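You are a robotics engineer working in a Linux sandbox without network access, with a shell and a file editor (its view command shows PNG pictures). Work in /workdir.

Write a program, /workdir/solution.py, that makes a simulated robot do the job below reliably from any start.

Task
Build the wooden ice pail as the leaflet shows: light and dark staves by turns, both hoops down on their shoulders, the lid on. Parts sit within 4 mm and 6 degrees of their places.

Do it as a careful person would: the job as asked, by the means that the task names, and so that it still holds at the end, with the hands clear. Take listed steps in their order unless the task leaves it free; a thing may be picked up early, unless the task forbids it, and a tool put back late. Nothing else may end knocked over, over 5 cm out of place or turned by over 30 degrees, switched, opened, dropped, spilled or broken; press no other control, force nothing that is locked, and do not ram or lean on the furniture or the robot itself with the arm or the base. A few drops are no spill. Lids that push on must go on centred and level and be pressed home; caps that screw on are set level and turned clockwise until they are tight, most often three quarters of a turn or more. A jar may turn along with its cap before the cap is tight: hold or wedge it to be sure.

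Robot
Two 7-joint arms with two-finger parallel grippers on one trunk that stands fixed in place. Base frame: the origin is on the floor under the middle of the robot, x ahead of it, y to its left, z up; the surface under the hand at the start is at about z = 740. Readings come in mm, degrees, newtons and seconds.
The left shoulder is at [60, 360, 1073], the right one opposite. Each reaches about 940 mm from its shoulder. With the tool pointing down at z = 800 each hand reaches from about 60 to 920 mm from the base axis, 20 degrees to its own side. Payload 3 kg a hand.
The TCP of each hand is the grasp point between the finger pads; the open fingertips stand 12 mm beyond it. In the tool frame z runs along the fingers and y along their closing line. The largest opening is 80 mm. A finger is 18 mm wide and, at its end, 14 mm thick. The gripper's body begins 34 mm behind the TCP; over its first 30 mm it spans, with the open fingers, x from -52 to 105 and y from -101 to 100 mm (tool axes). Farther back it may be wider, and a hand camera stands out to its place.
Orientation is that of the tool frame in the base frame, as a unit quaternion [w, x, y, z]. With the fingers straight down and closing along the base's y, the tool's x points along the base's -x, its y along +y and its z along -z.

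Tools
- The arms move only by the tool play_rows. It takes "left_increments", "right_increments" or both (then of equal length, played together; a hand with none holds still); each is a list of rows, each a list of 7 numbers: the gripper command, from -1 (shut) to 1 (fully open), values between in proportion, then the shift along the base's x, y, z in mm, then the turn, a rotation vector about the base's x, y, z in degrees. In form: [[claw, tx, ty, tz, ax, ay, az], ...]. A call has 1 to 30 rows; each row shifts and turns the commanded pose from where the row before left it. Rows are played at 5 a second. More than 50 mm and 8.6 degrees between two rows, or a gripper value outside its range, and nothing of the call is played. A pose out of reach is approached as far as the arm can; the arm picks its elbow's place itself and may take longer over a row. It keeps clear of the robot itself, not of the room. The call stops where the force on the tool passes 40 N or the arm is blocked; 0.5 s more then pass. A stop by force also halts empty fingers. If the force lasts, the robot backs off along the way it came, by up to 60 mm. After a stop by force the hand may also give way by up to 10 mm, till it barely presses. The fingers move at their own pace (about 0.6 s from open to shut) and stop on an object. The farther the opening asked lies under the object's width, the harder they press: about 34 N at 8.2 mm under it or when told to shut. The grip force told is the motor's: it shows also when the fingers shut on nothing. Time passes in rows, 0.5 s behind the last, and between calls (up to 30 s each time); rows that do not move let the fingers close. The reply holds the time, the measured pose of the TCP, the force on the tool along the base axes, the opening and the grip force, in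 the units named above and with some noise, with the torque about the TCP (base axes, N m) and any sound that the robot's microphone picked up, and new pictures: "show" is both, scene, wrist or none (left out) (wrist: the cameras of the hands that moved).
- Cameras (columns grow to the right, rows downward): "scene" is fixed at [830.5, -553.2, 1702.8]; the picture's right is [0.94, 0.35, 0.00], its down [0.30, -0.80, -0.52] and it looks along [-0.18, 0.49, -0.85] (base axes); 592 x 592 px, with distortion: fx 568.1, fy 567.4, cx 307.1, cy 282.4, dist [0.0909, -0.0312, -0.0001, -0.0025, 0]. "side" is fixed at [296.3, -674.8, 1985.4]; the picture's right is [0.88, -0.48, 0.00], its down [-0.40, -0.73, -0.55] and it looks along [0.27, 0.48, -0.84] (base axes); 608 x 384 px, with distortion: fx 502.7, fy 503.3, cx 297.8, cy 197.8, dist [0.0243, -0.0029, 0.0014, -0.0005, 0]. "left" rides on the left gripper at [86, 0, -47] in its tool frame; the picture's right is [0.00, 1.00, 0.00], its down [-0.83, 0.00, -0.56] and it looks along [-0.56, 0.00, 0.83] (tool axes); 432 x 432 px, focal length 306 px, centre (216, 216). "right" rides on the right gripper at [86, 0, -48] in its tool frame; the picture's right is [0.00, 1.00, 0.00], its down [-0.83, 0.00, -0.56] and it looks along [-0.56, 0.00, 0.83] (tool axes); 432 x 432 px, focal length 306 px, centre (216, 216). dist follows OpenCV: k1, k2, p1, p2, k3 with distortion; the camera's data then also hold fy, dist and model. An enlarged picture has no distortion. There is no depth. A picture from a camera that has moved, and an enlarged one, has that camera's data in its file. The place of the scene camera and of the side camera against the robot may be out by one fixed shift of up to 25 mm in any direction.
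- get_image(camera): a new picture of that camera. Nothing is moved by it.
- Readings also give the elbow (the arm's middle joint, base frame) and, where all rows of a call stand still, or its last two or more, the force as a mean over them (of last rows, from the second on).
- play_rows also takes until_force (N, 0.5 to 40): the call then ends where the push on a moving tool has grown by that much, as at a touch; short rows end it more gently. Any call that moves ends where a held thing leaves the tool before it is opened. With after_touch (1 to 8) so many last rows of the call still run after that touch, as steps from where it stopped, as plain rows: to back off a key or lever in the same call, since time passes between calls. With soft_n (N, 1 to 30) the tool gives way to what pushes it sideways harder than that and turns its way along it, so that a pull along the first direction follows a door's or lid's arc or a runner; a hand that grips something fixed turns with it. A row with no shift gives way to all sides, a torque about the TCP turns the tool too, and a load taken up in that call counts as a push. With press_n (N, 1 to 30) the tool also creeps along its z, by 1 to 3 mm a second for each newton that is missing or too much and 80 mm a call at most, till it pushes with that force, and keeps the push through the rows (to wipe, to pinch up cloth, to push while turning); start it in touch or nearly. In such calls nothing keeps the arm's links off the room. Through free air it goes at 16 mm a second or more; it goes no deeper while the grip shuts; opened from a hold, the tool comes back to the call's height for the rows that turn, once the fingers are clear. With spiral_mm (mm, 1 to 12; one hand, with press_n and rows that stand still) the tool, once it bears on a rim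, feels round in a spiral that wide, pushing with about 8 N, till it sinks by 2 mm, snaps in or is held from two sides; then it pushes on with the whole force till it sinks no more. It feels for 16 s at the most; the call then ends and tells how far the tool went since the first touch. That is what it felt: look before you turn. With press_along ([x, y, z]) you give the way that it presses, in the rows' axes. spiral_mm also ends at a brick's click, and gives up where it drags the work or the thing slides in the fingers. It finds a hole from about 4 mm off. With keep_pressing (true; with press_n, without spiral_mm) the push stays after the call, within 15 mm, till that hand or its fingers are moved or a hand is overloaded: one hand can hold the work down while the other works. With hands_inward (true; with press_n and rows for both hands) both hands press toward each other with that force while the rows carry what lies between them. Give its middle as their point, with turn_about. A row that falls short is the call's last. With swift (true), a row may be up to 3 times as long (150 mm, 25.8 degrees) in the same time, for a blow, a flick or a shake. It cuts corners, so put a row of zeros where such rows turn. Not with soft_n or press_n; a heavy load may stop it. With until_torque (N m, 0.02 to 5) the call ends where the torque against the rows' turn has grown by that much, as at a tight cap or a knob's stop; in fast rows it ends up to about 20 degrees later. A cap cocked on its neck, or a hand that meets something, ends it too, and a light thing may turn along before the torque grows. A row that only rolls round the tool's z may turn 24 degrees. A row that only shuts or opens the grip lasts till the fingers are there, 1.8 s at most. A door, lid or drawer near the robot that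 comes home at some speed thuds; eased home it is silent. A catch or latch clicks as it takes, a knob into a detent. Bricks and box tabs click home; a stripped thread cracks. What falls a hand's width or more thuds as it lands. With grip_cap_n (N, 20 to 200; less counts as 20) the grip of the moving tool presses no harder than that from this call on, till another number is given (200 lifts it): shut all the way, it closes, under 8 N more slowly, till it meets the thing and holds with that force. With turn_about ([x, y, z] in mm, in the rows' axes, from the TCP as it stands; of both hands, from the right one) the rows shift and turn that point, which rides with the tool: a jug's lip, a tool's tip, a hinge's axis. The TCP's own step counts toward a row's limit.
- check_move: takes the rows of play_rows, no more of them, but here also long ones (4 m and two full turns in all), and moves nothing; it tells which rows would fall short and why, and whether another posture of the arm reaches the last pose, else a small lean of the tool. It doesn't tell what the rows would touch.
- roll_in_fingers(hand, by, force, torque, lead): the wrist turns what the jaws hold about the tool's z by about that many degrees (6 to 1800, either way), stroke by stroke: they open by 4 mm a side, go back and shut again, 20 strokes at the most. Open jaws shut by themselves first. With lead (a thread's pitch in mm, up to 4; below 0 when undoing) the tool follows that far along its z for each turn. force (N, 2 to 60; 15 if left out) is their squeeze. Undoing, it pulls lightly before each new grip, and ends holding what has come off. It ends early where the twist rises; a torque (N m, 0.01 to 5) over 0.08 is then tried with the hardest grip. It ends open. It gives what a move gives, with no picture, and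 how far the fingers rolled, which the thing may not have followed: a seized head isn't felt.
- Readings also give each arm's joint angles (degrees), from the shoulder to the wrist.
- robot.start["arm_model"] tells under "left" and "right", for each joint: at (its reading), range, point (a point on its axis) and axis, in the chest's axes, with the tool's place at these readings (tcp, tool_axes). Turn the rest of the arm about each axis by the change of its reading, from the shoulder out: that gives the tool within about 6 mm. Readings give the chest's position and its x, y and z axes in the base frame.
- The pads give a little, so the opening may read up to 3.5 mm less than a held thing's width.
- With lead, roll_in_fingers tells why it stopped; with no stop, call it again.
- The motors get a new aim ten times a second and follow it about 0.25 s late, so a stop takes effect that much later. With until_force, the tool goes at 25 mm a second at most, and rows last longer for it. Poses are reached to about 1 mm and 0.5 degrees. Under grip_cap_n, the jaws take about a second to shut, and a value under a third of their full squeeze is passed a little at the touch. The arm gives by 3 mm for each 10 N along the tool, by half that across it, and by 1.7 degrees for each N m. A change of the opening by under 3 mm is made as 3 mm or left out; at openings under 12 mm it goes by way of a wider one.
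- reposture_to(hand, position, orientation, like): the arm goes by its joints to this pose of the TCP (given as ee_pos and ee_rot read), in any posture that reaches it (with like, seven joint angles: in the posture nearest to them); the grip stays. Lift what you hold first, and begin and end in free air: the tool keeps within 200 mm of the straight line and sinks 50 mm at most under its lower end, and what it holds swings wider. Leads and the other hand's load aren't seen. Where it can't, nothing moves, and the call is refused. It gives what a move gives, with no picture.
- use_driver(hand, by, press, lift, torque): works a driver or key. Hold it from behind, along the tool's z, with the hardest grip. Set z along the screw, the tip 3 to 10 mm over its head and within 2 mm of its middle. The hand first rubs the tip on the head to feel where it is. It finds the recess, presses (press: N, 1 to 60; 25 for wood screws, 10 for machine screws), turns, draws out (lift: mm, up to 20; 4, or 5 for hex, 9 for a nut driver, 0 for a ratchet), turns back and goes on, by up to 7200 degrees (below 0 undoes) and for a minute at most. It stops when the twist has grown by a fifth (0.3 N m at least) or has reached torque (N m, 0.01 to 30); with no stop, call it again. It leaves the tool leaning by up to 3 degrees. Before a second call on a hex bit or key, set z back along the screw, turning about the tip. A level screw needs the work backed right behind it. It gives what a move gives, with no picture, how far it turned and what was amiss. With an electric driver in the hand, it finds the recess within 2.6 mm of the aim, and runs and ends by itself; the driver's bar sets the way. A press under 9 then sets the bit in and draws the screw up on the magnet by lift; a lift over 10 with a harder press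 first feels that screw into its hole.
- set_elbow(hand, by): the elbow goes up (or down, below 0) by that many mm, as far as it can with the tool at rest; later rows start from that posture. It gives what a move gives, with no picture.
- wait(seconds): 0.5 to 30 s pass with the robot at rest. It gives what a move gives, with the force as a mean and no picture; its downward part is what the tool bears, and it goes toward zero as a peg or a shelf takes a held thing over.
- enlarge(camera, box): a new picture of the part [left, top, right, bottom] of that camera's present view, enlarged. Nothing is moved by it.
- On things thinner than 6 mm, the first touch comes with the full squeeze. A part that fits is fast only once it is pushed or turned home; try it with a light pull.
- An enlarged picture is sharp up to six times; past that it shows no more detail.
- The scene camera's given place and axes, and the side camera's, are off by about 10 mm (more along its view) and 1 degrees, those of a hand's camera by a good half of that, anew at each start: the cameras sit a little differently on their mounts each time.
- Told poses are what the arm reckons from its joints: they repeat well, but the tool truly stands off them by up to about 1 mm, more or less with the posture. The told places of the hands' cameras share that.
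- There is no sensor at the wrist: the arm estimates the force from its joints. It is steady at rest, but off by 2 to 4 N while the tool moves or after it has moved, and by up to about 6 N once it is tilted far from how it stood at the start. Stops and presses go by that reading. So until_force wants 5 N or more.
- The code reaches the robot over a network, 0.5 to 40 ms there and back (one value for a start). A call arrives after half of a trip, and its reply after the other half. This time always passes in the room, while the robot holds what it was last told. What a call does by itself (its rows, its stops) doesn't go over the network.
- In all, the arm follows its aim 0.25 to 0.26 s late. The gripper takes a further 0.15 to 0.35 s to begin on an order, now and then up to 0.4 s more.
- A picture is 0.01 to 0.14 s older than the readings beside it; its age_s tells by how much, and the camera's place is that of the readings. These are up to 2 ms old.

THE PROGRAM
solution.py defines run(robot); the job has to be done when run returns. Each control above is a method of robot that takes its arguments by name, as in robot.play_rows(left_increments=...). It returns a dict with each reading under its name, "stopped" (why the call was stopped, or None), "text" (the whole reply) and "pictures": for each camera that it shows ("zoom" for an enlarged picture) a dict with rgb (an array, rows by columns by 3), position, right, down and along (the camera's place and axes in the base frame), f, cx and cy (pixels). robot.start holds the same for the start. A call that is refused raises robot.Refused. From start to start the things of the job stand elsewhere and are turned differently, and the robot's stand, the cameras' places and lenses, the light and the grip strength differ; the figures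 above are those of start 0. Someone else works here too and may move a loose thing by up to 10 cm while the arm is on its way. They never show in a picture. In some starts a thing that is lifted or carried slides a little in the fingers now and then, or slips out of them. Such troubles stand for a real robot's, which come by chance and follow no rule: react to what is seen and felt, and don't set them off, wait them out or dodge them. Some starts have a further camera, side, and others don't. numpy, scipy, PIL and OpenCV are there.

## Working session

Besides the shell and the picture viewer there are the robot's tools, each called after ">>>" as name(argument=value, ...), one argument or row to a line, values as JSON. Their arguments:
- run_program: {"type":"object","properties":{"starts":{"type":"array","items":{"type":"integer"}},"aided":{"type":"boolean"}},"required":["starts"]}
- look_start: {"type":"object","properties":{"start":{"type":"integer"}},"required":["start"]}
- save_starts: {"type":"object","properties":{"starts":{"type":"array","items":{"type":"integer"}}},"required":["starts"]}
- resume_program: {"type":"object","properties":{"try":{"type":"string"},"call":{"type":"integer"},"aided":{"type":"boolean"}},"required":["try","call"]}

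Start 0 reads:
time: 0.0
left_ee_pos: [487.4, 241.3, 1033.4]
left_ee_rot: [0.0, 0.001, 1.0, 0.0]
left_contact_force: [0.0, 0.0, 0.0]
left_wrist_torque: [0.0, 0.0, 0.0]
left_grip_width: 80.0
left_finger_force: 0.2
left_joint angles: [7.3, -15.4, 8.0, 141.3, 2.7, 54.0, 13.4]
left_elbow: [53.9, 348.9, 1399.0]
right_ee_pos: [556.0, -231.6, 1035.5]
right_ee_rot: [0.0, 0.001, 1.0, 0.0]
right_contact_force: [0.0, 0.0, 0.0]
right_wrist_torque: [0.0, 0.0, 0.0]
right_grip_width: 80.0
right_finger_force: 0.0
right_joint angles: [9.6, -3.7, 4.9, 128.4, 0.4, 55.3, 14.3]
right_elbow: [120.1, -342.9, 1393.9]
chest position: [-0.1, 0.1, 1073.0]
chest axes: [[1.0, -0.0004, 0.0], [0.0004, 1.0, 0.0], [0.0, 0.0, 1.0]]
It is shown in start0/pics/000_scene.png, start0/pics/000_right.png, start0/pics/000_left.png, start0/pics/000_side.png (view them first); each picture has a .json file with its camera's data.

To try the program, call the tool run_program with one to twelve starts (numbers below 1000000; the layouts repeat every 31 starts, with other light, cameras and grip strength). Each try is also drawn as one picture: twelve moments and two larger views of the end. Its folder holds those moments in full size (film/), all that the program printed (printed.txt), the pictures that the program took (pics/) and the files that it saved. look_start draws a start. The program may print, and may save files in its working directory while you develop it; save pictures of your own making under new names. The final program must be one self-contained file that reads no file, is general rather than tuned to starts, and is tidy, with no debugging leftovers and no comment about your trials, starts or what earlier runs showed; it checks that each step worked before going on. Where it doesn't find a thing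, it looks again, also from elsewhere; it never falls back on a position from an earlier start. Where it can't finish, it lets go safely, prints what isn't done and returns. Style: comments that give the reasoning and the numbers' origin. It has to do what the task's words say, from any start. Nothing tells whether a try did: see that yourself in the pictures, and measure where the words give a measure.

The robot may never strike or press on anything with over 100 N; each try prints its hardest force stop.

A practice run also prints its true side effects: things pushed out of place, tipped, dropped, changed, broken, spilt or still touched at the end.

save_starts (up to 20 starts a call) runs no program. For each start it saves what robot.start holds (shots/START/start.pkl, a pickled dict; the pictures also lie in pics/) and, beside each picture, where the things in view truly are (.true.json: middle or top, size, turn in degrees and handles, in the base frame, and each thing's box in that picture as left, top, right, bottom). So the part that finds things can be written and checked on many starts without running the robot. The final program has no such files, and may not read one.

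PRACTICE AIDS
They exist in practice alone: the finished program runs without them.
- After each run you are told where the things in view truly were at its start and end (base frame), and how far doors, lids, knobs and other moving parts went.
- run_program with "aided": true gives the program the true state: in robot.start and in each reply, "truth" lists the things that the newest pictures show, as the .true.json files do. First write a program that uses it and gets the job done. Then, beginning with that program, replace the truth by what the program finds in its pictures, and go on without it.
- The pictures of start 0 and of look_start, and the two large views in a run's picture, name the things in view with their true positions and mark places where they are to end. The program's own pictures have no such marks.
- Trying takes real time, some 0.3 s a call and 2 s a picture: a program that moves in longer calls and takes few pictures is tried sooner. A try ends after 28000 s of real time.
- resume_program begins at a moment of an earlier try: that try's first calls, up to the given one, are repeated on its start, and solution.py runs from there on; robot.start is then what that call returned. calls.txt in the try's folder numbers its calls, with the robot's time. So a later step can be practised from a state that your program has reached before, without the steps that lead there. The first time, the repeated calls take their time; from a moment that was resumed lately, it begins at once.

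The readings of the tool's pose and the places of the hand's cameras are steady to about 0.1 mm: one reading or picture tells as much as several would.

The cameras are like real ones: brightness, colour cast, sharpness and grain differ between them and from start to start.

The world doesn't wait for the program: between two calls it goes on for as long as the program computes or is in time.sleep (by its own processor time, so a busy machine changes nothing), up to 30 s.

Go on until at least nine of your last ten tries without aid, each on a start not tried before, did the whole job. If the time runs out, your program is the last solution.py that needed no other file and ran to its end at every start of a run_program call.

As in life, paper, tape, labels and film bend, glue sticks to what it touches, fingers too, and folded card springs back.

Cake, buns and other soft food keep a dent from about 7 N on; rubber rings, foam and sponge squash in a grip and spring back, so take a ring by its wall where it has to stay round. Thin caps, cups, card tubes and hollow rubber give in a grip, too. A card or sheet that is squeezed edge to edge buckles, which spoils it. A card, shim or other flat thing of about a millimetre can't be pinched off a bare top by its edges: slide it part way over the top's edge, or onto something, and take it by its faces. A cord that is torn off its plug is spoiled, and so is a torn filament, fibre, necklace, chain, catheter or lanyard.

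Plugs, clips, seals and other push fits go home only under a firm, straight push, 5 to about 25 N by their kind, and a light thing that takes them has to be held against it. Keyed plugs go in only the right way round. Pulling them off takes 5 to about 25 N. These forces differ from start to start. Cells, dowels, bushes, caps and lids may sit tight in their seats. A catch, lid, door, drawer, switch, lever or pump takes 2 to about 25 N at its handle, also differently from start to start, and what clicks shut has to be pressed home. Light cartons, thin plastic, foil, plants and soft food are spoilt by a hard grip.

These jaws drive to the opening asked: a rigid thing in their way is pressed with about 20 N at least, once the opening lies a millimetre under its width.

```bash
cd /workdir; ls -laR . | head -50; nproc; free -g; python3 -c "import cv2, scipy, numpy; print(cv2.__version__, scipy.__version__, numpy.__version__)"
```

```text
.:
total 16
drwxr-xr-x  4 agent agent 4096 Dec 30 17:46 .
drwxr-xr-x 22 root  root  4096 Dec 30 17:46 ..
drwxr-xr-x  2 agent agent 4096 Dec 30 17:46 pics
drwxr-xr-x  3 agent agent 4096 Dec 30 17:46 start0

./pics:
total 8
drwxr-xr-x 2 agent agent 4096 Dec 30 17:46 .
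drwxr-xr-x 4 agent agent 4096 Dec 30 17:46 ..

./start0:
total 12
drwxr-xr-x 3 agent agent 4096 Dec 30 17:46 .
drwxr-xr-x 4 agent agent 4096 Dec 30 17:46 ..
drwxr-xr-x 2 agent agent 4096 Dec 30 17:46 pics

./start0/pics:
total 1308
drwxr-xr-x 2 agent agent   4096 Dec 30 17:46 .
drwxr-xr-x 3 agent agent   4096 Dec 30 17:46 ..
-rw-r--r-- 1 agent agent    195 Jan  1  1970 000_left.json
-rw-r--r-- 1 agent agent 221471 Jan  1  1970 000_left.png
-rw-r--r-- 1 agent agent    195 Jan  1  1970 000_right.json
-rw-r--r-- 1 agent agent 262596 Jan  1  1970 000_right.png
-rw-r--r-- 1 agent agent    275 Jan  1  1970 000_scene.json
-rw-r--r-- 1 agent agent 453763 Jan  1  1970 000_scene.png
-rw-r--r-- 1 agent agent    273 Jan  1  1970 000_side.json
-rw-r--r-- 1 agent agent 366250 Jan  1  1970 000_side.png
2
               total        used        free      shared  buff/cache   available
Mem:               3           0           3           0           0           3
Swap:              0           0           0
4.12.0 1.16.1 2.3.5
```

View /workdir/start0/pics/000_scene.png

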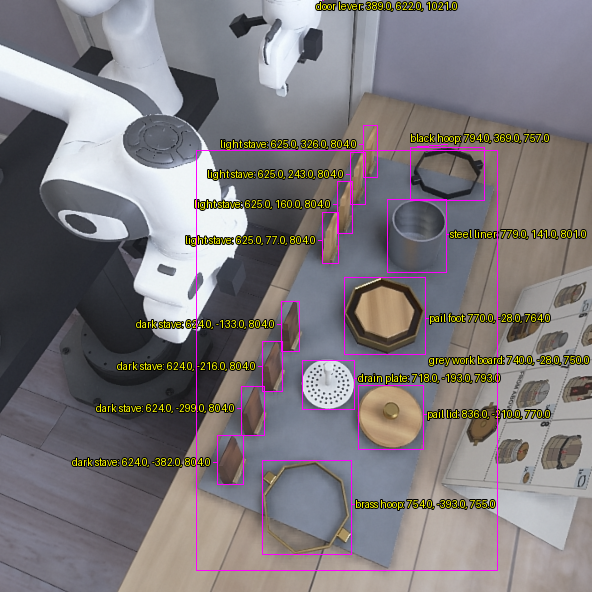

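View /workdir/start0/pics/000_right.png

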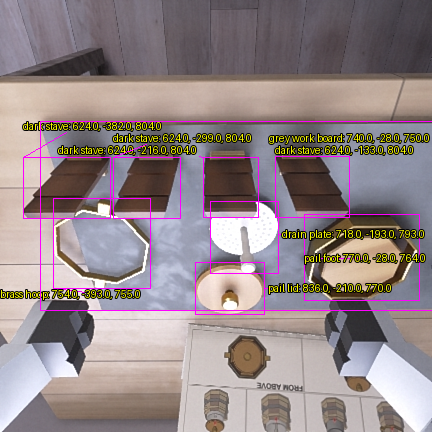

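View /workdir/start0/pics/000_left.png

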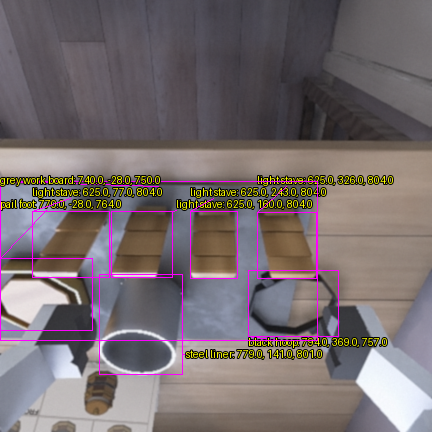

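View /workdir/start0/pics/000_side.png

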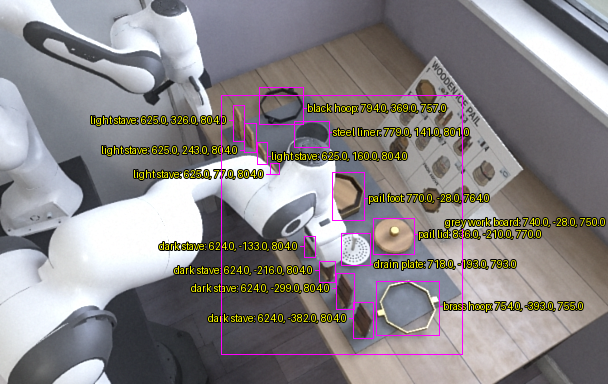

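>>> save_starts(
  starts=[0,1,2,3,4,5,6,7,8,9,10,11,12,13,14,15],
)

```text
shots/0: start.pkl, pics/000_scene.true.json, pics/000_right.true.json, pics/000_left.true.json, pics/000_side.true.json
shots/1: start.pkl, pics/000_scene.true.json, pics/000_right.true.json, pics/000_left.true.json, pics/000_side.true.json
shots/2: start.pkl, pics/000_scene.true.json, pics/000_right.true.json, pics/000_left.true.json, pics/000_side.true.json
shots/3: start.pkl, pics/000_scene.true.json, pics/000_right.true.json, pics/000_left.true.json, pics/000_side.true.json
shots/4: start.pkl, pics/000_scene.true.json, pics/000_right.true.json, pics/000_left.true.json, pics/000_side.true.json
shots/5: start.pkl, pics/000_scene.true.json, pics/000_right.true.json, pics/000_left.true.json, pics/000_side.true.json
shots/6: start.pkl, pics/000_scene.true.json, pics/000_right.true.json, pics/000_left.true.json, pics/000_side.true.json
shots/7: start.pkl, pics/000_scene.true.json, pics/000_right.true.json, pics/000_left.true.json, pics/000_side.true.json
shots/8: start.pkl, pics/000_scene.true.json, pics/000_right.true.json, pics/000_left.true.json, pics/000_side.true.json
shots/9: start.pkl, pics/000_scene.true.json, pics/000_right.true.json, pics/000_left.true.json, pics/000_side.true.json
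shots/10: start.pkl, pics/000_scene.true.json, pics/000_right.true.json, pics/000_left.true.json, pics/000_side.true.json
shots/11: start.pkl, pics/000_scene.true.json, pics/000_right.true.json, pics/000_left.true.json, pics/000_side.true.json
shots/12: start.pkl, pics/000_scene.true.json, pics/000_right.true.json, pics/000_left.true.json, pics/000_side.true.json
shots/13: start.pkl, pics/000_scene.true.json, pics/000_right.true.json, pics/000_left.true.json, pics/000_side.true.json
shots/14: start.pkl, pics/000_scene.true.json, pics/000_right.true.json, pics/000_left.true.json, pics/000_side.true.json
shots/15: start.pkl, pics/000_scene.true.json, pics/000_right.true.json, pics/000_left.true.json, pics/000_side.true.json
```

```bash
cd /workdir; cat start0/pics/*.json; ls -R shots | head -40
```

```text
{"position": [401.7, 241.3, 1080.7], "right": [0.0008, 1.0, -0.0002], "down": [0.8273, -0.0006, 0.5618], "along": [0.5618, -0.0006, -0.8273], "f": 305.8, "cx": 216.0, "cy": 216.0, "age_s": 0.028}{"position": [470.8, -231.7, 1083.4], "right": [0.0021, 1.0, 0.0004], "down": [0.8274, -0.0019, 0.5616], "along": [0.5616, -0.0008, -0.8274], "f": 305.8, "cx": 216.0, "cy": 216.0, "age_s": 0.018}{"position": [830.5, -553.2, 1702.8], "right": [0.9376, 0.3478, 0.0], "down": [0.2974, -0.8016, -0.5186], "along": [-0.1804, 0.4862, -0.855], "f": 568.1, "cx": 307.1, "cy": 282.4, "fy": 567.4, "dist": [0.0909, -0.0312, -0.0001, -0.0025, 0], "model": "radial", "age_s": 0.025}{"position": [296.3, -674.8, 1985.4], "right": [0.8754, -0.4835, 0.0], "down": [-0.4038, -0.7311, -0.55], "along": [0.2659, 0.4815, -0.8352], "f": 502.7, "cx": 297.8, "cy": 197.8, "fy": 503.3, "dist": [0.0243, -0.0029, 0.0014, -0.0005, 0], "model": "radial", "age_s": 0.03}shots:
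0
1
10
11
12
13
14
15
2
3
4
5
6
7
8
9

shots/0:
pics
start.pkl

shots/0/pics:
000_left.json
000_left.png
000_left.true.json
000_right.json
000_right.png
000_right.true.json
000_scene.json
000_scene.png
000_scene.true.json
000_side.json
000_side.png
000_side.true.json

shots/1:
pics
start.pkl
```

```bash
cd /workdir; cat shots/0/pics/000_scene.true.json; echo; python3 -c "
import pickle
d=pickle.load(open('shots/0/start.pkl','rb'))
for k,v in d.items():
    if k=='pictures':
        for c,p in v.items(): print(c,{kk:(vv if kk!='rgb' else vv.shape) for kk,vv in p.items()})
    else: print(k,repr(v))
"
```

```text
{"time_s": 0.0, "things": [{"name": "pail foot", "centre": [770.0, -28.0, 764.0], "size": [138.0, 138.0, 30.0], "yaw": -90.0, "tilt": 0, "foot_top_z": [749.0, 779.0], "box": [344, 277, 425, 354]}, {"name": "light stave", "centre": [625.0, 77.0, 804.0], "size": [53.0, 13.0, 110.0], "yaw": -90.0, "tilt": 0, "foot_top_z": [749.0, 859.0], "box": [322, 212, 338, 263]}, {"name": "dark stave", "centre": [624.0, -133.0, 804.0], "size": [53.0, 13.0, 110.0], "yaw": -90.0, "tilt": 0, "foot_top_z": [749.0, 859.0], "box": [281, 301, 299, 351]}, {"name": "light stave", "centre": [625.0, 160.0, 804.0], "size": [53.0, 13.0, 110.0], "yaw": -90.0, "tilt": 0, "foot_top_z": [749.0, 859.0], "box": [337, 181, 352, 233]}, {"name": "dark stave", "centre": [624.0, -216.0, 804.0], "size": [53.0, 13.0, 110.0], "yaw": -90.0, "tilt": 0, "foot_top_z": [749.0, 859.0], "box": [262, 341, 282, 391]}, {"name": "light stave", "centre": [625.0, 243.0, 804.0], "size": [53.0, 13.0, 110.0], "yaw": -90.0, "tilt": 0, "foot_top_z": [749.0, 859.0], "box": [350, 152, 365, 204]}, {"name": "dark stave", "centre": [624.0, -299.0, 804.0], "size": [53.0, 13.0, 110.0], "yaw": -90.0, "tilt": 0, "foot_top_z": [749.0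, 859.0], "box": [241, 386, 264, 435]}, {"name": "light stave", "centre": [625.0, 326.0, 804.0], "size": [53.0, 13.0, 110.0], "yaw": -90.0, "tilt": 0, "foot_top_z": [749.0, 859.0], "box": [363, 125, 377, 177]}, {"name": "dark stave", "centre": [624.0, -382.0, 804.0], "size": [53.0, 13.0, 110.0], "yaw": -90.0, "tilt": 0, "foot_top_z": [749.0, 859.0], "box": [217, 435, 243, 484]}, {"name": "black hoop", "centre": [794.0, 369.0, 757.0], "size": [165.0, 132.0, 16.0], "yaw": 37.0, "tilt": 0, "foot_top_z": [749.0, 765.0], "box": [410, 147, 484, 200]}, {"name": "brass hoop", "centre": [754.0, -393.0, 755.0], "size": [160.0, 127.0, 12.0], "yaw": 165.0, "tilt": 0, "foot_top_z": [749.0, 761.0], "box": [262, 460, 351, 554]}, {"name": "steel liner", "centre": [779.0, 141.0, 801.0], "size": [101.0, 101.0, 104.0], "yaw": 82.0, "tilt": 0, "foot_top_z": [749.0, 853.0], "box": [387, 199, 446, 272]}, {"name": "drain plate", "centre": [718.0, -193.0, 793.0], "size": [91.0, 91.0, 88.0], "yaw": -90.0, "tilt": 0, "foot_top_z": [749.0, 837.0], "box": [302, 360, 354, 409]}, {"name": "pail lid", "centre": [836.0, -210.0, 770.0], "size": [108.0, 108.0, 43.0], "yaw": -177.0, "tilt": 0, "foot_top_z": [749.0, 792.0], "box": [358, 385, 423, 449]}, {"name": "door lever", "centre": [389.0, 622.0, 1021.0], "handles": [[358.0, 544.0, 1022.0]], "moves": "turns", "axis": [0.0, -1.0, 0.0], "pivot": [428.0, 602.0, 1020.0], "now": -0.0, "shut_open": [0.0, 40.0], "box": [316, -30, 331, -22]}, {"name": "grey work board", "centre": [740.0, -28.0, 750.0], "size": [800.0, 320.0, 21.0], "yaw": -90.0, "tilt": 0, "foot_top_z": [740.0, 761.0], "box": [196, 150, 497, 570]}]}
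stopped None
text 'time: 0.0\nleft_ee_pos: [487.4, 241.3, 1033.4]\nleft_ee_rot: [0.0, 0.001, 1.0, 0.0]\nleft_contact_force: [0.0, 0.0, 0.0]\nleft_wrist_torque: [0.0, 0.0, 0.0]\nleft_grip_width: 80.0\nleft_finger_force: 0.2\nleft_joint angles: [7.3, -15.4, 8.0, 141.3, 2.7, 54.0, 13.4]\nleft_elbow: [53.9, 348.9, 1399.0]\nright_ee_pos: [556.0, -231.6, 1035.5]\nright_ee_rot: [0.0, 0.001, 1.0, 0.0]\nright_contact_force: [0.0, 0.0, 0.0]\nright_wrist_torque: [0.0, 0.0, 0.0]\nright_grip_width: 80.0\nright_finger_force: 0.0\nright_joint angles: [9.6, -3.7, 4.9, 128.4, 0.4, 55.3, 14.3]\nright_elbow: [120.1, -342.9, 1393.9]\nchest position: [-0.1, 0.1, 1073.0]\nchest axes: [[1.0, -0.0004, 0.0], [0.0004, 1.0, 0.0], [0.0, 0.0, 1.0]]'
time 0.0
left_ee_pos [487.4, 241.3, 1033.4]
left_ee_rot [0.0, 0.001, 1.0, 0.0]
left_contact_force [0.0, 0.0, 0.0]
left_wrist_torque [0.0, 0.0, 0.0]
left_grip_width 80.0
left_finger_force 0.2
left_joint angles [7.3, -15.4, 8.0, 141.3, 2.7, 54.0, 13.4]
left_elbow [53.9, 348.9, 1399.0]
right_ee_pos [556.0, -231.6, 1035.5]
right_ee_rot [0.0, 0.001, 1.0, 0.0]
right_contact_force [0.0, 0.0, 0.0]
right_wrist_torque [0.0, 0.0, 0.0]
right_grip_width 80.0
right_finger_force 0.0
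right_joint angles [9.6, -3.7, 4.9, 128.4, 0.4, 55.3, 14.3]
right_elbow [120.1, -342.9, 1393.9]
chest position [-0.1, 0.1, 1073.0]
chest axes [[1.0, -0.0004, 0.0], [0.0004, 1.0, 0.0], [0.0, 0.0, 1.0]]
scene {'position': array([ 830.5, -553.2, 1702.8]), 'right': array([0.9376, 0.3478, 0.    ]), 'down': array([ 0.2974, -0.8016, -0.5186]), 'along': array([-0.1804,  0.4862, -0.855 ]), 'f': 568.1, 'cx': 307.1, 'cy': 282.4, 'fy': 567.4, 'dist': array([ 0.0909, -0.0312, -0.0001, -0.0025,  0.    ]), 'model': 'radial', 'age_s': 0.025, 'rgb': (592, 592, 3)}
right {'position': array([ 470.8, -231.7, 1083.4]), 'right': array([2.1e-03, 1.0e+00, 4.0e-04]), 'down': array([ 0.8274, -0.0019,  0.5616]), 'along': array([ 5.616e-01, -8.000e-04, -8.274e-01]), 'f': 305.8, 'cx': 216.0, 'cy': 216.0, 'age_s': 0.018, 'rgb': (432, 432, 3)}
left {'position': array([ 401.7,  241.3, 1080.7]), 'right': array([ 8.e-04,  1.e+00, -2.e-04]), 'down': array([ 8.273e-01, -6.000e-04,  5.618e-01]), 'along': array([ 5.618e-01, -6.000e-04, -8.273e-01]), 'f': 305.8, 'cx': 216.0, 'cy': 216.0, 'age_s': 0.028, 'rgb': (432, 432, 3)}
side {'position': array([ 296.3, -674.8, 1985.4]), 'right': array([ 0.8754, -0.4835,  0.    ]), 'down': array([-0.4038, -0.7311, -0.55  ]), 'along': array([ 0.2659,  0.4815, -0.8352]), 'f': 502.7, 'cx': 297.8, 'cy': 197.8, 'fy': 503.3, 'dist': array([ 0.0243, -0.0029,  0.0014, -0.0005,  0.    ]), 'model': 'radial', 'age_s': 0.03, 'rgb': (384, 608, 3)}
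arm_model {'left': {'at': [7.26, -15.38, 7.99, 141.29, 2.67, 53.99, 13.37], 'range': [[-164.0, 164.0], [-99.0, 99.0], [-164.0, 164.0], [6.0, 174.0], [-164.0, 164.0], [-33.0, 179.0], [-209.0, 119.0]], 'point': [[60.0, 360.0, 0.0], [60.0, 360.0, 0.0], [-23.2, 370.6, 304.7], [53.5, 349.3, 326.4], [401.9, 262.2, 167.2], [401.9, 262.2, 167.2], [487.5, 241.7, 60.2]], 'axis': [[0.0, 0.0, -1.0], [0.1264, 0.992, 0.0], [0.2631, -0.0335, -0.9642], [0.2581, 0.9654, 0.0369], [-0.7867, 0.1878, 0.5881], [0.2317, 0.9728, -0.0008], [0.0003, 0.0008, 1.0]], 'slides': [False, False, False, False, False, False, False], 'tcp': [487.4, 241.7, -39.8], 'tool_axes': [[-1.0, 0.0005, 0.0003], [0.0005, 1.0, -0.0008], [-0.0003, -0.0008, -1.0]]}, 'right': {'at': [9.56, -3.69, 4.91, 128.41, 0.39, 55.3, 14.31], 'range': [[-164.0, 164.0], [-99.0, 99.0], [-164.0, 164.0], [6.0, 174.0], [-164.0, 164.0], [-33.0, 179.0], [-209.0, 119.0]], 'point': [[60.0, -360.0, 0.0], [60.0, -360.0, 0.0], [39.9, -363.4, 315.3], [119.6, -342.8, 320.6], [471.0, -253.1, 169.7], [471.0, -253.1, 169.7], [556.2, -231.4, 62.6]], 'axis': [[0.0, 0.0, 1.0], [-0.1661, 0.9861, 0.0], [-0.0635, -0.0107, 0.9979], [-0.2497, 0.9683, -0.0055], [0.7966, 0.2022, -0.5697], [-0.2459, 0.9693, 0.0001], [-0.0005, 0.0, -1.0]], 'slides': [False, False, False, False, False, False, False], 'tcp': [556.1, -231.4, -37.4], 'tool_axes': [[-1.0, 0.0013, 0.0005], [0.0013, 1.0, 0.0], [-0.0005, 0.0, -1.0]]}}
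```

>>> save_starts(
  starts=[16,17,18,19,20,21,22,23,24,25,26,27,28,29,30],
)

```text
shots/16: start.pkl, pics/000_scene.true.json, pics/000_right.true.json, pics/000_left.true.json, pics/000_side.true.json
shots/17: start.pkl, pics/000_scene.true.json, pics/000_right.true.json, pics/000_left.true.json, pics/000_side.true.json
shots/18: start.pkl, pics/000_scene.true.json, pics/000_right.true.json, pics/000_left.true.json, pics/000_side.true.json
shots/19: start.pkl, pics/000_scene.true.json, pics/000_right.true.json, pics/000_left.true.json, pics/000_side.true.json
shots/20: start.pkl, pics/000_scene.true.json, pics/000_right.true.json, pics/000_left.true.json, pics/000_side.true.json
shots/21: start.pkl, pics/000_scene.true.json, pics/000_right.true.json, pics/000_left.true.json, pics/000_side.true.json
shots/22: start.pkl, pics/000_scene.true.json, pics/000_right.true.json, pics/000_left.true.json, pics/000_side.true.json
shots/23: start.pkl, pics/000_scene.true.json, pics/000_right.true.json, pics/000_left.true.json, pics/000_side.true.json
shots/24: start.pkl, pics/000_scene.true.json, pics/000_right.true.json, pics/000_left.true.json, pics/000_side.true.json
shots/25: start.pkl, pics/000_scene.true.json, pics/000_right.true.json, pics/000_left.true.json, pics/000_side.true.json
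shots/26: start.pkl, pics/000_scene.true.json, pics/000_right.true.json, pics/000_left.true.json, pics/000_side.true.json
shots/27: start.pkl, pics/000_scene.true.json, pics/000_right.true.json, pics/000_left.true.json, pics/000_side.true.json
shots/28: start.pkl, pics/000_scene.true.json, pics/000_right.true.json, pics/000_left.true.json, pics/000_side.true.json
shots/29: start.pkl, pics/000_scene.true.json, pics/000_right.true.json, pics/000_left.true.json, pics/000_side.true.json
shots/30: start.pkl, pics/000_scene.true.json, pics/000_right.true.json, pics/000_left.true.json, pics/000_side.true.json
```

```bash
cd /workdir; cat > lay.py <<'E'
import json,glob,pickle
for s in range(31):
    th={}
    for f in glob.glob(f'shots/{s}/pics/*.true.json'):
        for t in json.load(open(f))['things']:
            th[(t['name'],tuple(t['centre']))]=t
    d=pickle.load(open(f'shots/{s}/start.pkl','rb'))
    print('---',s,list(d['pictures']),d['left_ee_pos'],d['right_ee_pos'],d['chest position'], d['pictures']['scene']['position'])
    out=[]
    for k,t in sorted(th.items()):
        if 'size' in t: out.append(f"{t['name']} {[int(c) for c in t['centre']]} y{t['yaw']:.0f}"+(f" {[int(c) for c in t['size']]}" if s<4 else ''))
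    print('; '.join(out))
E
python3 lay.py
```

```text
--- 0 ['scene', 'right', 'left', 'side'] [487.4, 241.3, 1033.4] [556.0, -231.6, 1035.5] [-0.1, 0.1, 1073.0] [ 830.5 -553.2 1702.8]
black hoop [794, 369, 757] y37 [165, 132, 16]; brass hoop [754, -393, 755] y165 [160, 127, 12]; dark stave [624, -382, 804] y-90 [53, 13, 110]; dark stave [624, -299, 804] y-90 [53, 13, 110]; dark stave [624, -216, 804] y-90 [53, 13, 110]; dark stave [624, -133, 804] y-90 [53, 13, 110]; drain plate [718, -193, 793] y-90 [91, 91, 88]; grey work board [740, -28, 750] y-90 [800, 320, 21]; light stave [625, 77, 804] y-90 [53, 13, 110]; light stave [625, 160, 804] y-90 [53, 13, 110]; light stave [625, 243, 804] y-90 [53, 13, 110]; light stave [625, 326, 804] y-90 [53, 13, 110]; pail foot [770, -28, 764] y-90 [138, 138, 30]; pail lid [836, -210, 770] y-177 [108, 108, 43]; steel liner [779, 141, 801] y82 [101, 101, 104]
--- 1 ['scene', 'right', 'left', 'side'] [554.0, 298.4, 1017.3] [578.2, -103.4, 1028.1] [0.1, 0.0, 1072.8] [ 383.7 -665.4 1405.9]
black hoop [796, 465, 757] y-99 [165, 132, 16]; brass hoop [760, -290, 755] y-175 [160, 127, 12]; dark stave [624, -282, 804] y-90 [53, 13, 110]; dark stave [624, -199, 804] y-90 [53, 13, 110]; dark stave [624, -116, 804] y-90 [53, 13, 110]; dark stave [624, -33, 804] y-90 [53, 13, 110]; drain plate [718, -93, 793] y-90 [91, 91, 88]; grey work board [740, 72, 750] y-90 [800, 320, 21]; light stave [625, 177, 804] y-90 [53, 13, 110]; light stave [625, 260, 804] y-90 [53, 13, 110]; light stave [625, 343, 804] y-90 [53, 13, 110]; light stave [625, 426, 804] y-90 [53, 13, 110]; pail foot [770, 72, 764] y-90 [138, 138, 30]; pail lid [842, -86, 770] y-90 [108, 108, 43]; steel liner [820, 232, 801] y-90 [101, 101, 104]
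--- 2 ['scene', 'right', 'left', 'side'] [538.6, 265.8, 1086.6] [570.9, -285.3, 1005.7] [0.0, 0.0, 1073.0] [1148.7 -619.  1506.3]
black hoop [781, 334, 757] y-64 [165, 132, 16]; brass hoop [767, -401, 755] y116 [160, 127, 12]; dark stave [608, -370, 804] y-91 [53, 13, 110]; dark stave [610, -287, 804] y-91 [53, 13, 110]; dark stave [612, -204, 804] y-91 [53, 13, 110]; dark stave [613, -121, 804] y-91 [53, 13, 110]; drain plate [705, -183, 793] y-91 [91, 91, 88]; grey work board [731, -18, 750] y-91 [800, 320, 21]; light stave [618, 89, 804] y-91 [53, 13, 110]; light stave [619, 172, 804] y-91 [53, 13, 110]; light stave [621, 255, 804] y-91 [53, 13, 110]; light stave [623, 338, 804] y-91 [53, 13, 110]; pail foot [761, -19, 764] y-91 [138, 138, 30]; pail lid [830, -178, 770] y-91 [108, 108, 43]; steel liner [860, 143, 801] y-98 [101, 101, 104]
--- 3 ['scene', 'right', 'left', 'side'] [514.8, 238.2, 1053.1] [569.0, -183.7, 1008.7] [-0.0, -0.1, 1073.1] [ 934.8 -666.4 1454.8]
black hoop [766, 353, 757] y-44 [165, 132, 16]; brass hoop [759, -310, 755] y-16 [160, 127, 12]; dark stave [606, -347, 804] y-92 [53, 13, 110]; dark stave [609, -264, 804] y-92 [53, 13, 110]; dark stave [612, -181, 804] y-92 [53, 13, 110]; dark stave [616, -98, 804] y-92 [53, 13, 110]; drain plate [707, -162, 793] y-92 [91, 91, 88]; grey work board [735, 2, 750] y-92 [800, 320, 21]; light stave [623, 112, 804] y-92 [53, 13, 110]; light stave [626, 194, 804] y-92 [53, 13, 110]; light stave [629, 277, 804] y-92 [53, 13, 110]; light stave [632, 360, 804] y-92 [53, 13, 110]; pail foot [765, 1, 764] y-92 [138, 138, 30]; pail lid [831, -159, 770] y-92 [108, 108, 43]; steel liner [821, 159, 801] y-92 [101, 101, 104]
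--- 4 ['scene', 'right', 'left', 'side'] [485.2, 200.1, 1028.6] [591.4, -351.1, 1040.5] [-0.1, -0.0, 1073.0] [ 874.4 -644.1 1637.3]
black hoop [774, 280, 757] y-111; brass hoop [791, -426, 755] y-103; dark stave [603, -433, 804] y-93; dark stave [607, -350, 804] y-93; dark stave [611, -267, 804] y-93; dark stave [615, -184, 804] y-93; drain plate [705, -249, 793] y-93; grey work board [735, -85, 750] y-93; light stave [624, 25, 804] y-93; light stave [628, 108, 804] y-93; light stave [632, 191, 804] y-93; light stave [636, 274, 804] y-93; pail foot [765, -86, 764] y-93; pail lid [829, -248, 770] y-93; steel liner [776, 91, 801] y178
--- 5 ['scene', 'right', 'left', 'side'] [519.5, 134.8, 1030.7] [505.7, -249.8, 1065.7] [0.1, -0.2, 1073.0] [ 464.7 -860.9 1401.6]
black hoop [811, 268, 757] y90; brass hoop [789, -424, 755] y-148; dark stave [619, -424, 804] y-91; dark stave [619, -341, 804] y-91; dark stave [620, -258, 804] y-91; dark stave [621, -175, 804] y-91; drain plate [714, -236, 793] y-91; grey work board [737, -71, 750] y-91; light stave [623, 35, 804] y-91; light stave [623, 118, 804] y-91; light stave [624, 201, 804] y-91; light stave [625, 284, 804] y-91; pail foot [767, -71, 764] y-91; pail lid [838, -230, 770] y-91; steel liner [826, 103, 801] y17
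--- 6 ['scene', 'right', 'left', 'side'] [487.7, 163.5, 999.1] [617.0, -267.1, 1022.8] [0.0, -0.1, 1072.8] [ 899.6 -839.6 1434.8]
black hoop [842, 318, 757] y-141; brass hoop [818, -412, 755] y137; dark stave [662, -431, 804] y-90; dark stave [662, -348, 804] y-90; dark stave [662, -265, 804] y-90; dark stave [662, -182, 804] y-90; drain plate [756, -242, 793] y-90; grey work board [778, -78, 750] y-90; light stave [663, 28, 804] y-90; light stave [663, 111, 804] y-90; light stave [663, 194, 804] y-90; light stave [663, 277, 804] y-90; pail foot [808, -78, 764] y-90; pail lid [880, -236, 770] y-90; steel liner [858, 82, 801] y-90
--- 7 ['scene', 'right', 'left', 'side'] [596.6, 232.3, 1041.3] [510.3, -227.7, 1089.8] [-0.0, -0.0, 1072.9] [ 133.3 -988.  1628.3]
black hoop [755, 300, 757] y-114; brass hoop [756, -449, 755] y11; dark stave [619, -182, 804] y-89; dark stave [621, -265, 804] y-89; dark stave [622, -348, 804] y-89; dark stave [624, -431, 804] y-89; drain plate [714, -240, 793] y-89; grey work board [732, -74, 750] y-89; light stave [609, 277, 804] y-89; light stave [611, 194, 804] y-89; light stave [612, 111, 804] y-89; light stave [614, 28, 804] y-89; pail foot [762, -74, 764] y-89; pail lid [837, -230, 770] y-89; steel liner [790, 103, 801] y-98
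--- 8 ['scene', 'right', 'left', 'side'] [612.0, 259.1, 1050.9] [541.1, -230.2, 1069.8] [-0.0, -0.0, 1073.1] [ 606.8 -799.2 1424. ]
black hoop [756, 322, 757] y-130; brass hoop [811, -395, 755] y-6; dark stave [624, -382, 804] y-90; dark stave [624, -299, 804] y-90; dark stave [624, -216, 804] y-90; dark stave [624, -133, 804] y-90; drain plate [718, -193, 793] y-90; grey work board [740, -28, 750] y-90; light stave [625, 77, 804] y-90; light stave [625, 160, 804] y-90; light stave [625, 243, 804] y-90; light stave [625, 326, 804] y-90; pail foot [770, -28, 764] y-90; pail lid [842, -186, 770] y-90; steel liner [857, 136, 801] y-2
--- 9 ['scene', 'right', 'left', 'side'] [492.1, 293.6, 1065.4] [656.8, -204.5, 1003.6] [-0.0, 0.2, 1072.8] [  29.9 -885.9 1528.5]
black hoop [816, 356, 757] y165; brass hoop [752, -302, 755] y-102; dark stave [613, -332, 804] y-91; dark stave [615, -249, 804] y-91; dark stave [617, -166, 804] y-91; dark stave [619, -83, 804] y-91; drain plate [711, -145, 793] y-91; grey work board [737, 19, 750] y-91; light stave [624, 127, 804] y-91; light stave [626, 210, 804] y-91; light stave [628, 293, 804] y-91; light stave [630, 376, 804] y-91; pail foot [767, 19, 764] y-91; pail lid [835, -141, 770] y-91; steel liner [821, 177, 801] y-91
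--- 10 ['scene', 'right', 'left', 'side'] [638.8, 228.1, 1083.8] [475.0, -220.8, 1016.7] [-0.0, 0.0, 1072.8] [ 759.2 -686.7 1604.7]
black hoop [773, 357, 757] y-107; brass hoop [754, -400, 755] y-56; dark stave [625, -382, 804] y-90; dark stave [625, -299, 804] y-90; dark stave [625, -216, 804] y-90; dark stave [625, -133, 804] y-90; drain plate [715, -209, 793] y-98; grey work board [740, -28, 750] y-90; light stave [625, 77, 804] y-90; light stave [625, 160, 804] y-90; light stave [625, 243, 804] y-90; light stave [625, 326, 804] y-90; pail foot [778, -8, 764] y-40; pail lid [842, -186, 770] y-90; steel liner [749, 174, 801] y33
--- 11 ['scene', 'right', 'left', 'side'] [664.0, 212.4, 1079.4] [564.6, -244.7, 1066.1] [0.3, 0.1, 1073.0] [1163.4 -697.3 1474.4]
black hoop [796, 298, 757] y-175; brass hoop [793, -459, 755] y-108; dark stave [624, -432, 804] y-90; dark stave [624, -349, 804] y-90; dark stave [624, -266, 804] y-90; dark stave [624, -183, 804] y-90; drain plate [581, -69, 793] y-81; grey work board [740, -78, 750] y-90; light stave [625, 27, 804] y-90; light stave [625, 110, 804] y-90; light stave [625, 193, 804] y-90; light stave [625, 276, 804] y-90; pail foot [770, -78, 764] y-90; pail lid [842, -236, 770] y-90; steel liner [734, 133, 801] y130
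--- 12 ['scene', 'right', 'left', 'side'] [510.2, 233.0, 1082.9] [536.5, -262.3, 1001.7] [-0.1, -0.1, 1073.2] [1230.8 -511.4 1502. ]
black hoop [791, 363, 757] y47; brass hoop [766, -383, 755] y-6; dark stave [615, -299, 804] y-90; dark stave [615, -216, 804] y-90; dark stave [615, -133, 804] y-90; dark stave [616, -382, 804] y-90; drain plate [708, -193, 793] y-90; grey work board [730, -28, 750] y-90; light stave [613, 243, 804] y-90; light stave [613, 326, 804] y-90; light stave [614, 77, 804] y-90; light stave [614, 160, 804] y-90; pail foot [799, -21, 764] y175; pail lid [832, -205, 770] y-169; steel liner [795, 161, 801] y156
--- 13 ['scene', 'right', 'left', 'side'] [608.3, 316.3, 998.5] [580.5, -257.2, 1085.5] [-0.2, 0.2, 1072.9] [ 811.6 -669.5 1603.1]
black hoop [807, 353, 757] y-29; brass hoop [758, -382, 755] y-85; dark stave [621, -219, 804] y-90; dark stave [621, -136, 804] y-90; dark stave [622, -302, 804] y-90; dark stave [623, -385, 804] y-90; drain plate [715, -195, 793] y-90; grey work board [735, -30, 750] y-90; light stave [617, 240, 804] y-90; light stave [617, 323, 804] y-90; light stave [618, 157, 804] y-90; light stave [619, 74, 804] y-90; pail foot [765, -30, 764] y-90; pail lid [839, -187, 770] y-90; steel liner [716, 165, 801] y28
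--- 14 ['scene', 'right', 'left', 'side'] [257.5, 597.1, 1095.4] [661.4, -160.7, 1061.3] [-0.0, 0.1, 1073.1] [  58.3 -911.6 1697.8]
black hoop [836, 429, 757] y163; brass hoop [812, -294, 755] y-93; dark stave [656, -270, 804] y-93; dark stave [660, -187, 804] y-93; dark stave [664, -104, 804] y-93; dark stave [668, -21, 804] y-93; drain plate [758, -86, 793] y-93; light stave [678, 189, 804] y-93; light stave [682, 272, 804] y-93; light stave [686, 354, 804] y-93; light stave [690, 437, 804] y-93; pail foot [818, 77, 764] y-93; pail lid [882, -84, 770] y-93; steel liner [826, 263, 801] y-151
--- 15 ['scene', 'right', 'left', 'side'] [511.7, 181.8, 1009.5] [472.1, -235.4, 1052.2] [-0.1, 0.0, 1072.9] [ 804.8 -629.8 1687.4]
black hoop [813, 298, 757] y27; brass hoop [771, -413, 755] y-126; dark stave [627, -433, 804] y-91; dark stave [629, -350, 804] y-91; dark stave [630, -267, 804] y-91; dark stave [632, -184, 804] y-91; drain plate [597, -80, 793] y154; grey work board [749, -81, 750] y-91; light stave [635, 26, 804] y-91; light stave [636, 109, 804] y-91; light stave [638, 192, 804] y-91; light stave [639, 275, 804] y-91; pail foot [779, -81, 764] y-91; pail lid [848, -240, 770] y-91; steel liner [759, 92, 801] y6
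--- 16 ['scene', 'right', 'left', 'side'] [596.4, 301.3, 1046.8] [507.0, -178.3, 1038.6] [0.0, -0.1, 1073.0] [ 656.3 -789.  1476.8]
black hoop [786, 343, 757] y136; brass hoop [817, -390, 755] y25; dark stave [640, -134, 804] y-89; dark stave [642, -217, 804] y-89; dark stave [644, -300, 804] y-89; dark stave [646, -383, 804] y-89; drain plate [735, -192, 793] y-89; grey work board [753, -26, 750] y-89; light stave [628, 325, 804] y-89; light stave [630, 242, 804] y-89; light stave [632, 159, 804] y-89; light stave [634, 76, 804] y-89; pail foot [783, -25, 764] y-89; pail lid [859, -182, 770] y-89; steel liner [753, 153, 801] y33
--- 17 ['scene', 'right', 'left', 'side'] [556.4, 162.7, 1002.3] [341.4, -671.5, 997.8] [0.1, -0.1, 1073.0] [ 335.1 -743.  1700. ]
black hoop [805, 276, 757] y-20; brass hoop [787, -399, 755] y-1; dark stave [621, -433, 804] y-91; dark stave [622, -350, 804] y-91; dark stave [624, -267, 804] y-91; dark stave [625, -184, 804] y-91; drain plate [717, -245, 793] y-91; grey work board [742, -80, 750] y-91; light stave [628, 26, 804] y-91; light stave [629, 109, 804] y-91; light stave [630, 192, 804] y-91; light stave [631, 275, 804] y-91; pail foot [772, -81, 764] y-91; pail lid [842, -240, 770] y-91; steel liner [824, 79, 801] y-91
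--- 18 ['scene', 'right', 'left', 'side'] [598.3, 277.5, 1036.8] [617.3, -253.6, 1096.3] [-0.1, -0.0, 1073.1] [ 394.7 -712.6 1411.8]
black hoop [793, 310, 757] y54; brass hoop [790, -346, 755] y0; dark stave [624, -382, 804] y-90; dark stave [624, -299, 804] y-90; dark stave [624, -216, 804] y-90; dark stave [624, -133, 804] y-90; drain plate [718, -193, 793] y-90; grey work board [740, -28, 750] y-90; light stave [625, 77, 804] y-90; light stave [625, 160, 804] y-90; light stave [625, 243, 804] y-90; light stave [625, 326, 804] y-90; pail foot [770, -28, 764] y-90; pail lid [842, -186, 770] y-90; steel liner [820, 132, 801] y-90
--- 19 ['scene', 'right', 'left', 'side'] [583.4, 259.3, 1055.2] [484.1, -239.4, 1037.0] [-0.0, 0.1, 1073.1] [ 563.6 -562.9 1647.4]
black hoop [763, 282, 757] y-178; brass hoop [763, -378, 755] y-171; dark stave [604, -397, 804] y-92; dark stave [606, -314, 804] y-92; dark stave [609, -231, 804] y-92; dark stave [611, -148, 804] y-92; drain plate [694, -220, 793] y-57; grey work board [730, -47, 750] y-92; light stave [617, 62, 804] y-92; light stave [620, 145, 804] y-92; light stave [622, 227, 804] y-92; light stave [625, 310, 804] y-92; pail foot [760, -48, 764] y-92; pail lid [827, -208, 770] y-92; steel liner [746, 137, 801] y172
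--- 20 ['scene', 'right', 'left', 'side'] [471.4, 230.0, 1037.2] [568.1, -279.0, 1068.4] [0.0, -0.2, 1073.1] [  -23.  -1334.9  1773.6]
black hoop [763, 364, 757] y-31; brass hoop [789, -400, 755] y109; dark stave [612, -384, 804] y-91; dark stave [613, -301, 804] y-91; dark stave [614, -218, 804] y-91; dark stave [615, -135, 804] y-91; drain plate [708, -196, 793] y-91; grey work board [732, -31, 750] y-91; light stave [618, 75, 804] y-91; light stave [619, 158, 804] y-91; light stave [620, 241, 804] y-91; light stave [621, 324, 804] y-91; pail foot [797, -4, 764] y69; pail lid [857, -198, 770] y84; steel liner [743, 169, 801] y-138
--- 21 ['scene', 'right', 'left', 'side'] [512.8, 196.2, 1042.9] [539.7, -234.0, 1064.7] [0.2, -0.1, 1072.9] [ 707.5 -882.4 1856.1]
black hoop [791, 339, 757] y-149; brass hoop [754, -325, 755] y131; dark stave [614, -98, 804] y-89; dark stave [616, -181, 804] y-89; dark stave [618, -264, 804] y-89; dark stave [620, -347, 804] y-89; drain plate [709, -156, 793] y-89; grey work board [727, 10, 750] y-89; light stave [603, 361, 804] y-89; light stave [605, 278, 804] y-89; light stave [607, 195, 804] y-89; light stave [609, 112, 804] y-89; pail foot [757, 10, 764] y-89; pail lid [833, -146, 770] y-89; steel liner [803, 172, 801] y-89
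--- 22 ['scene', 'right', 'left', 'side'] [564.3, 189.5, 1096.0] [566.1, -191.7, 1047.0] [-0.0, -0.1, 1073.0] [ -14.4 -793.3 1565.8]
black hoop [762, 340, 757] y-22; brass hoop [762, -331, 755] y-170; dark stave [613, -131, 804] y-89; dark stave [614, -214, 804] y-89; dark stave [616, -297, 804] y-89; dark stave [617, -379, 804] y-89; drain plate [707, -189, 793] y-89; grey work board [727, -24, 750] y-89; light stave [605, 328, 804] y-89; light stave [606, 245, 804] y-89; light stave [608, 162, 804] y-89; light stave [609, 79, 804] y-89; pail foot [820, -21, 764] y76; pail lid [831, -180, 770] y-89; steel liner [804, 138, 801] y-89
--- 23 ['scene', 'right', 'left', 'side'] [570.5, 240.7, 1046.5] [597.5, -260.8, 1090.7] [0.0, 0.0, 1073.1] [1210.   246.6 1671.9]
black hoop [803, 410, 757] y62; brass hoop [787, -294, 755] y0; dark stave [621, -329, 804] y-90; dark stave [622, -246, 804] y-90; dark stave [622, -163, 804] y-90; dark stave [623, -80, 804] y-90; drain plate [716, -140, 793] y-90; grey work board [739, 25, 750] y-90; light stave [624, 130, 804] y-90; light stave [624, 213, 804] y-90; light stave [624, 296, 804] y-90; light stave [625, 379, 804] y-90; pail foot [769, 25, 764] y-90; pail lid [840, -134, 770] y-90; steel liner [863, 193, 801] y87
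--- 24 ['scene', 'right', 'left', 'side'] [482.3, 294.0, 995.6] [504.8, -134.5, 1065.1] [-0.0, -0.1, 1072.9] [ 543.6 -968.3 1646.7]
black hoop [789, 372, 757] y132; brass hoop [807, -293, 755] y3; dark stave [631, -89, 804] y-87; dark stave [635, -172, 804] y-87; dark stave [640, -255, 804] y-87; dark stave [644, -338, 804] y-87; drain plate [727, -144, 793] y-87; grey work board [740, 22, 750] y-87; light stave [606, 369, 804] y-87; light stave [610, 286, 804] y-87; light stave [615, 203, 804] y-87; light stave [619, 120, 804] y-87; pail foot [770, 23, 764] y-87; pail lid [851, -130, 770] y-87; steel liner [811, 186, 801] y-87
--- 25 ['scene', 'right', 'left', 'side'] [570.0, 375.4, 1063.3] [644.9, -142.7, 1001.5] [-0.0, -0.0, 1072.9] [ 808.4 -601.5 1540.2]
black hoop [762, 466, 757] y65; brass hoop [757, -267, 755] y118; dark stave [625, -282, 804] y-90; dark stave [625, -199, 804] y-90; dark stave [625, -116, 804] y-90; dark stave [625, -33, 804] y-90; drain plate [718, -93, 793] y-90; grey work board [740, 72, 750] y-90; light stave [625, 177, 804] y-90; light stave [625, 260, 804] y-90; light stave [625, 343, 804] y-90; light stave [625, 426, 804] y-90; pail foot [770, 72, 764] y-90; pail lid [842, -86, 770] y-90; steel liner [820, 232, 801] y-90
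--- 26 ['scene', 'right', 'left', 'side'] [640.0, 201.6, 1066.4] [499.7, -180.2, 1013.5] [-0.1, 0.0, 1073.0] [  407.8 -1054.7  1695.7]
black hoop [796, 341, 757] y-73; brass hoop [806, -402, 755] y48; dark stave [624, -382, 804] y-90; dark stave [624, -299, 804] y-90; dark stave [624, -216, 804] y-90; dark stave [624, -133, 804] y-90; drain plate [718, -193, 793] y-90; grey work board [740, -28, 750] y-90; light stave [625, 77, 804] y-90; light stave [625, 160, 804] y-90; light stave [625, 243, 804] y-90; light stave [625, 326, 804] y-90; pail foot [770, -28, 764] y-90; pail lid [842, -186, 770] y-90; steel liner [849, 141, 801] y83
--- 27 ['scene', 'right', 'left', 'side'] [440.7, 263.0, 1035.6] [640.3, -241.9, 1073.7] [-0.1, -0.2, 1073.3] [1191.2  481.9 1648.2]
black hoop [793, 468, 757] y44; brass hoop [806, -302, 755] y-13; dark stave [624, -282, 804] y-90; dark stave [624, -199, 804] y-90; dark stave [624, -116, 804] y-90; dark stave [624, -33, 804] y-90; drain plate [718, -93, 793] y-90; light stave [625, 177, 804] y-90; light stave [625, 260, 804] y-90; light stave [625, 343, 804] y-90; light stave [625, 426, 804] y-90; pail foot [787, 72, 764] y-22; pail lid [847, -100, 770] y-7; steel liner [816, 259, 801] y91
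--- 28 ['scene', 'right', 'left', 'side'] [613.4, 269.7, 1096.4] [522.7, -208.2, 1081.0] [0.1, 0.0, 1073.1] [ -284.9 -1130.9  1730.2]
black hoop [812, 335, 757] y28; brass hoop [814, -388, 755] y77; dark stave [674, -382, 804] y-90; dark stave [674, -299, 804] y-90; dark stave [674, -216, 804] y-90; dark stave [674, -133, 804] y-90; drain plate [644, -21, 793] y92; light stave [675, 77, 804] y-90; light stave [675, 160, 804] y-90; light stave [675, 243, 804] y-90; light stave [675, 326, 804] y-90; pail foot [820, -28, 764] y-90; pail lid [834, -215, 770] y170; steel liner [870, 132, 801] y-90
--- 29 ['scene', 'right', 'left', 'side'] [577.6, 275.1, 1013.6] [504.3, -171.0, 1068.4] [0.1, -0.0, 1073.0] [ 730.  -705.9 1590.3]
black hoop [813, 323, 757] y-70; brass hoop [791, -390, 755] y111; dark stave [626, -381, 804] y-90; dark stave [627, -298, 804] y-90; dark stave [627, -215, 804] y-90; dark stave [627, -132, 804] y-90; drain plate [713, -222, 793] y-104; grey work board [743, -28, 750] y-90; light stave [628, 78, 804] y-90; light stave [629, 161, 804] y-90; light stave [629, 244, 804] y-90; light stave [629, 327, 804] y-90; pail foot [773, -28, 764] y-90; pail lid [845, -186, 770] y-90; steel liner [824, 132, 801] y-90
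--- 30 ['scene', 'right', 'left', 'side'] [498.5, 285.1, 1096.0] [524.8, -194.2, 1059.1] [0.0, 0.0, 1073.0] [ 677.9 -797.4 1418. ]
black hoop [840, 403, 757] y6; brass hoop [843, -350, 755] y74; dark stave [670, -83, 804] y-88; dark stave [672, -166, 804] y-88; dark stave [674, -249, 804] y-88; dark stave [676, -332, 804] y-88; drain plate [765, -140, 793] y-88; light stave [657, 376, 804] y-88; light stave [660, 293, 804] y-88; light stave [662, 210, 804] y-88; light stave [664, 127, 804] y-88; pail foot [812, 26, 764] y-88; pail lid [907, -178, 770] y5; steel liner [846, 191, 801] y8
```

```bash
cd /workdir; cat > mont.py <<'E'
import sys,pickle,numpy as np,cv2
from PIL import Image
def mont(ims,cols,out,size=None,labels=None):
    if size: ims=[cv2.resize(i,size,interpolation=cv2.INTER_AREA if size[0]<i.shape[1] else cv2.INTER_CUBIC) for i in ims]
    h=max(i.shape[0] for i in ims);w=max(i.shape[1] for i in ims)
    rows=(len(ims)+cols-1)//cols
    M=np.zeros((rows*h,cols*w,3),np.uint8)
    for k,i in enumerate(ims):
        i=np.ascontiguousarray(i[...,:3]).copy()
        if labels: cv2.putText(i,str(labels[k]),(4,18),0,0.6,(255,0,0),2)
        M[k//cols*h:k//cols*h+i.shape[0],k%cols*w:k%cols*w+i.shape[1]]=i
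    Image.fromarray(M).save(out)
if __name__=='__main__':
    cam=sys.argv[1]; ss=[int(a) for a in sys.argv[3:]]
    mont([pickle.load(open(f'shots/{s}/start.pkl','rb'))['pictures'][cam]['rgb'] for s in ss],3,sys.argv[2],labels=ss)
E
mkdir -p v; python3 mont.py scene v/m1.png 1 2 7 10 11 12 14 23 28
```

```text
(no output)
```

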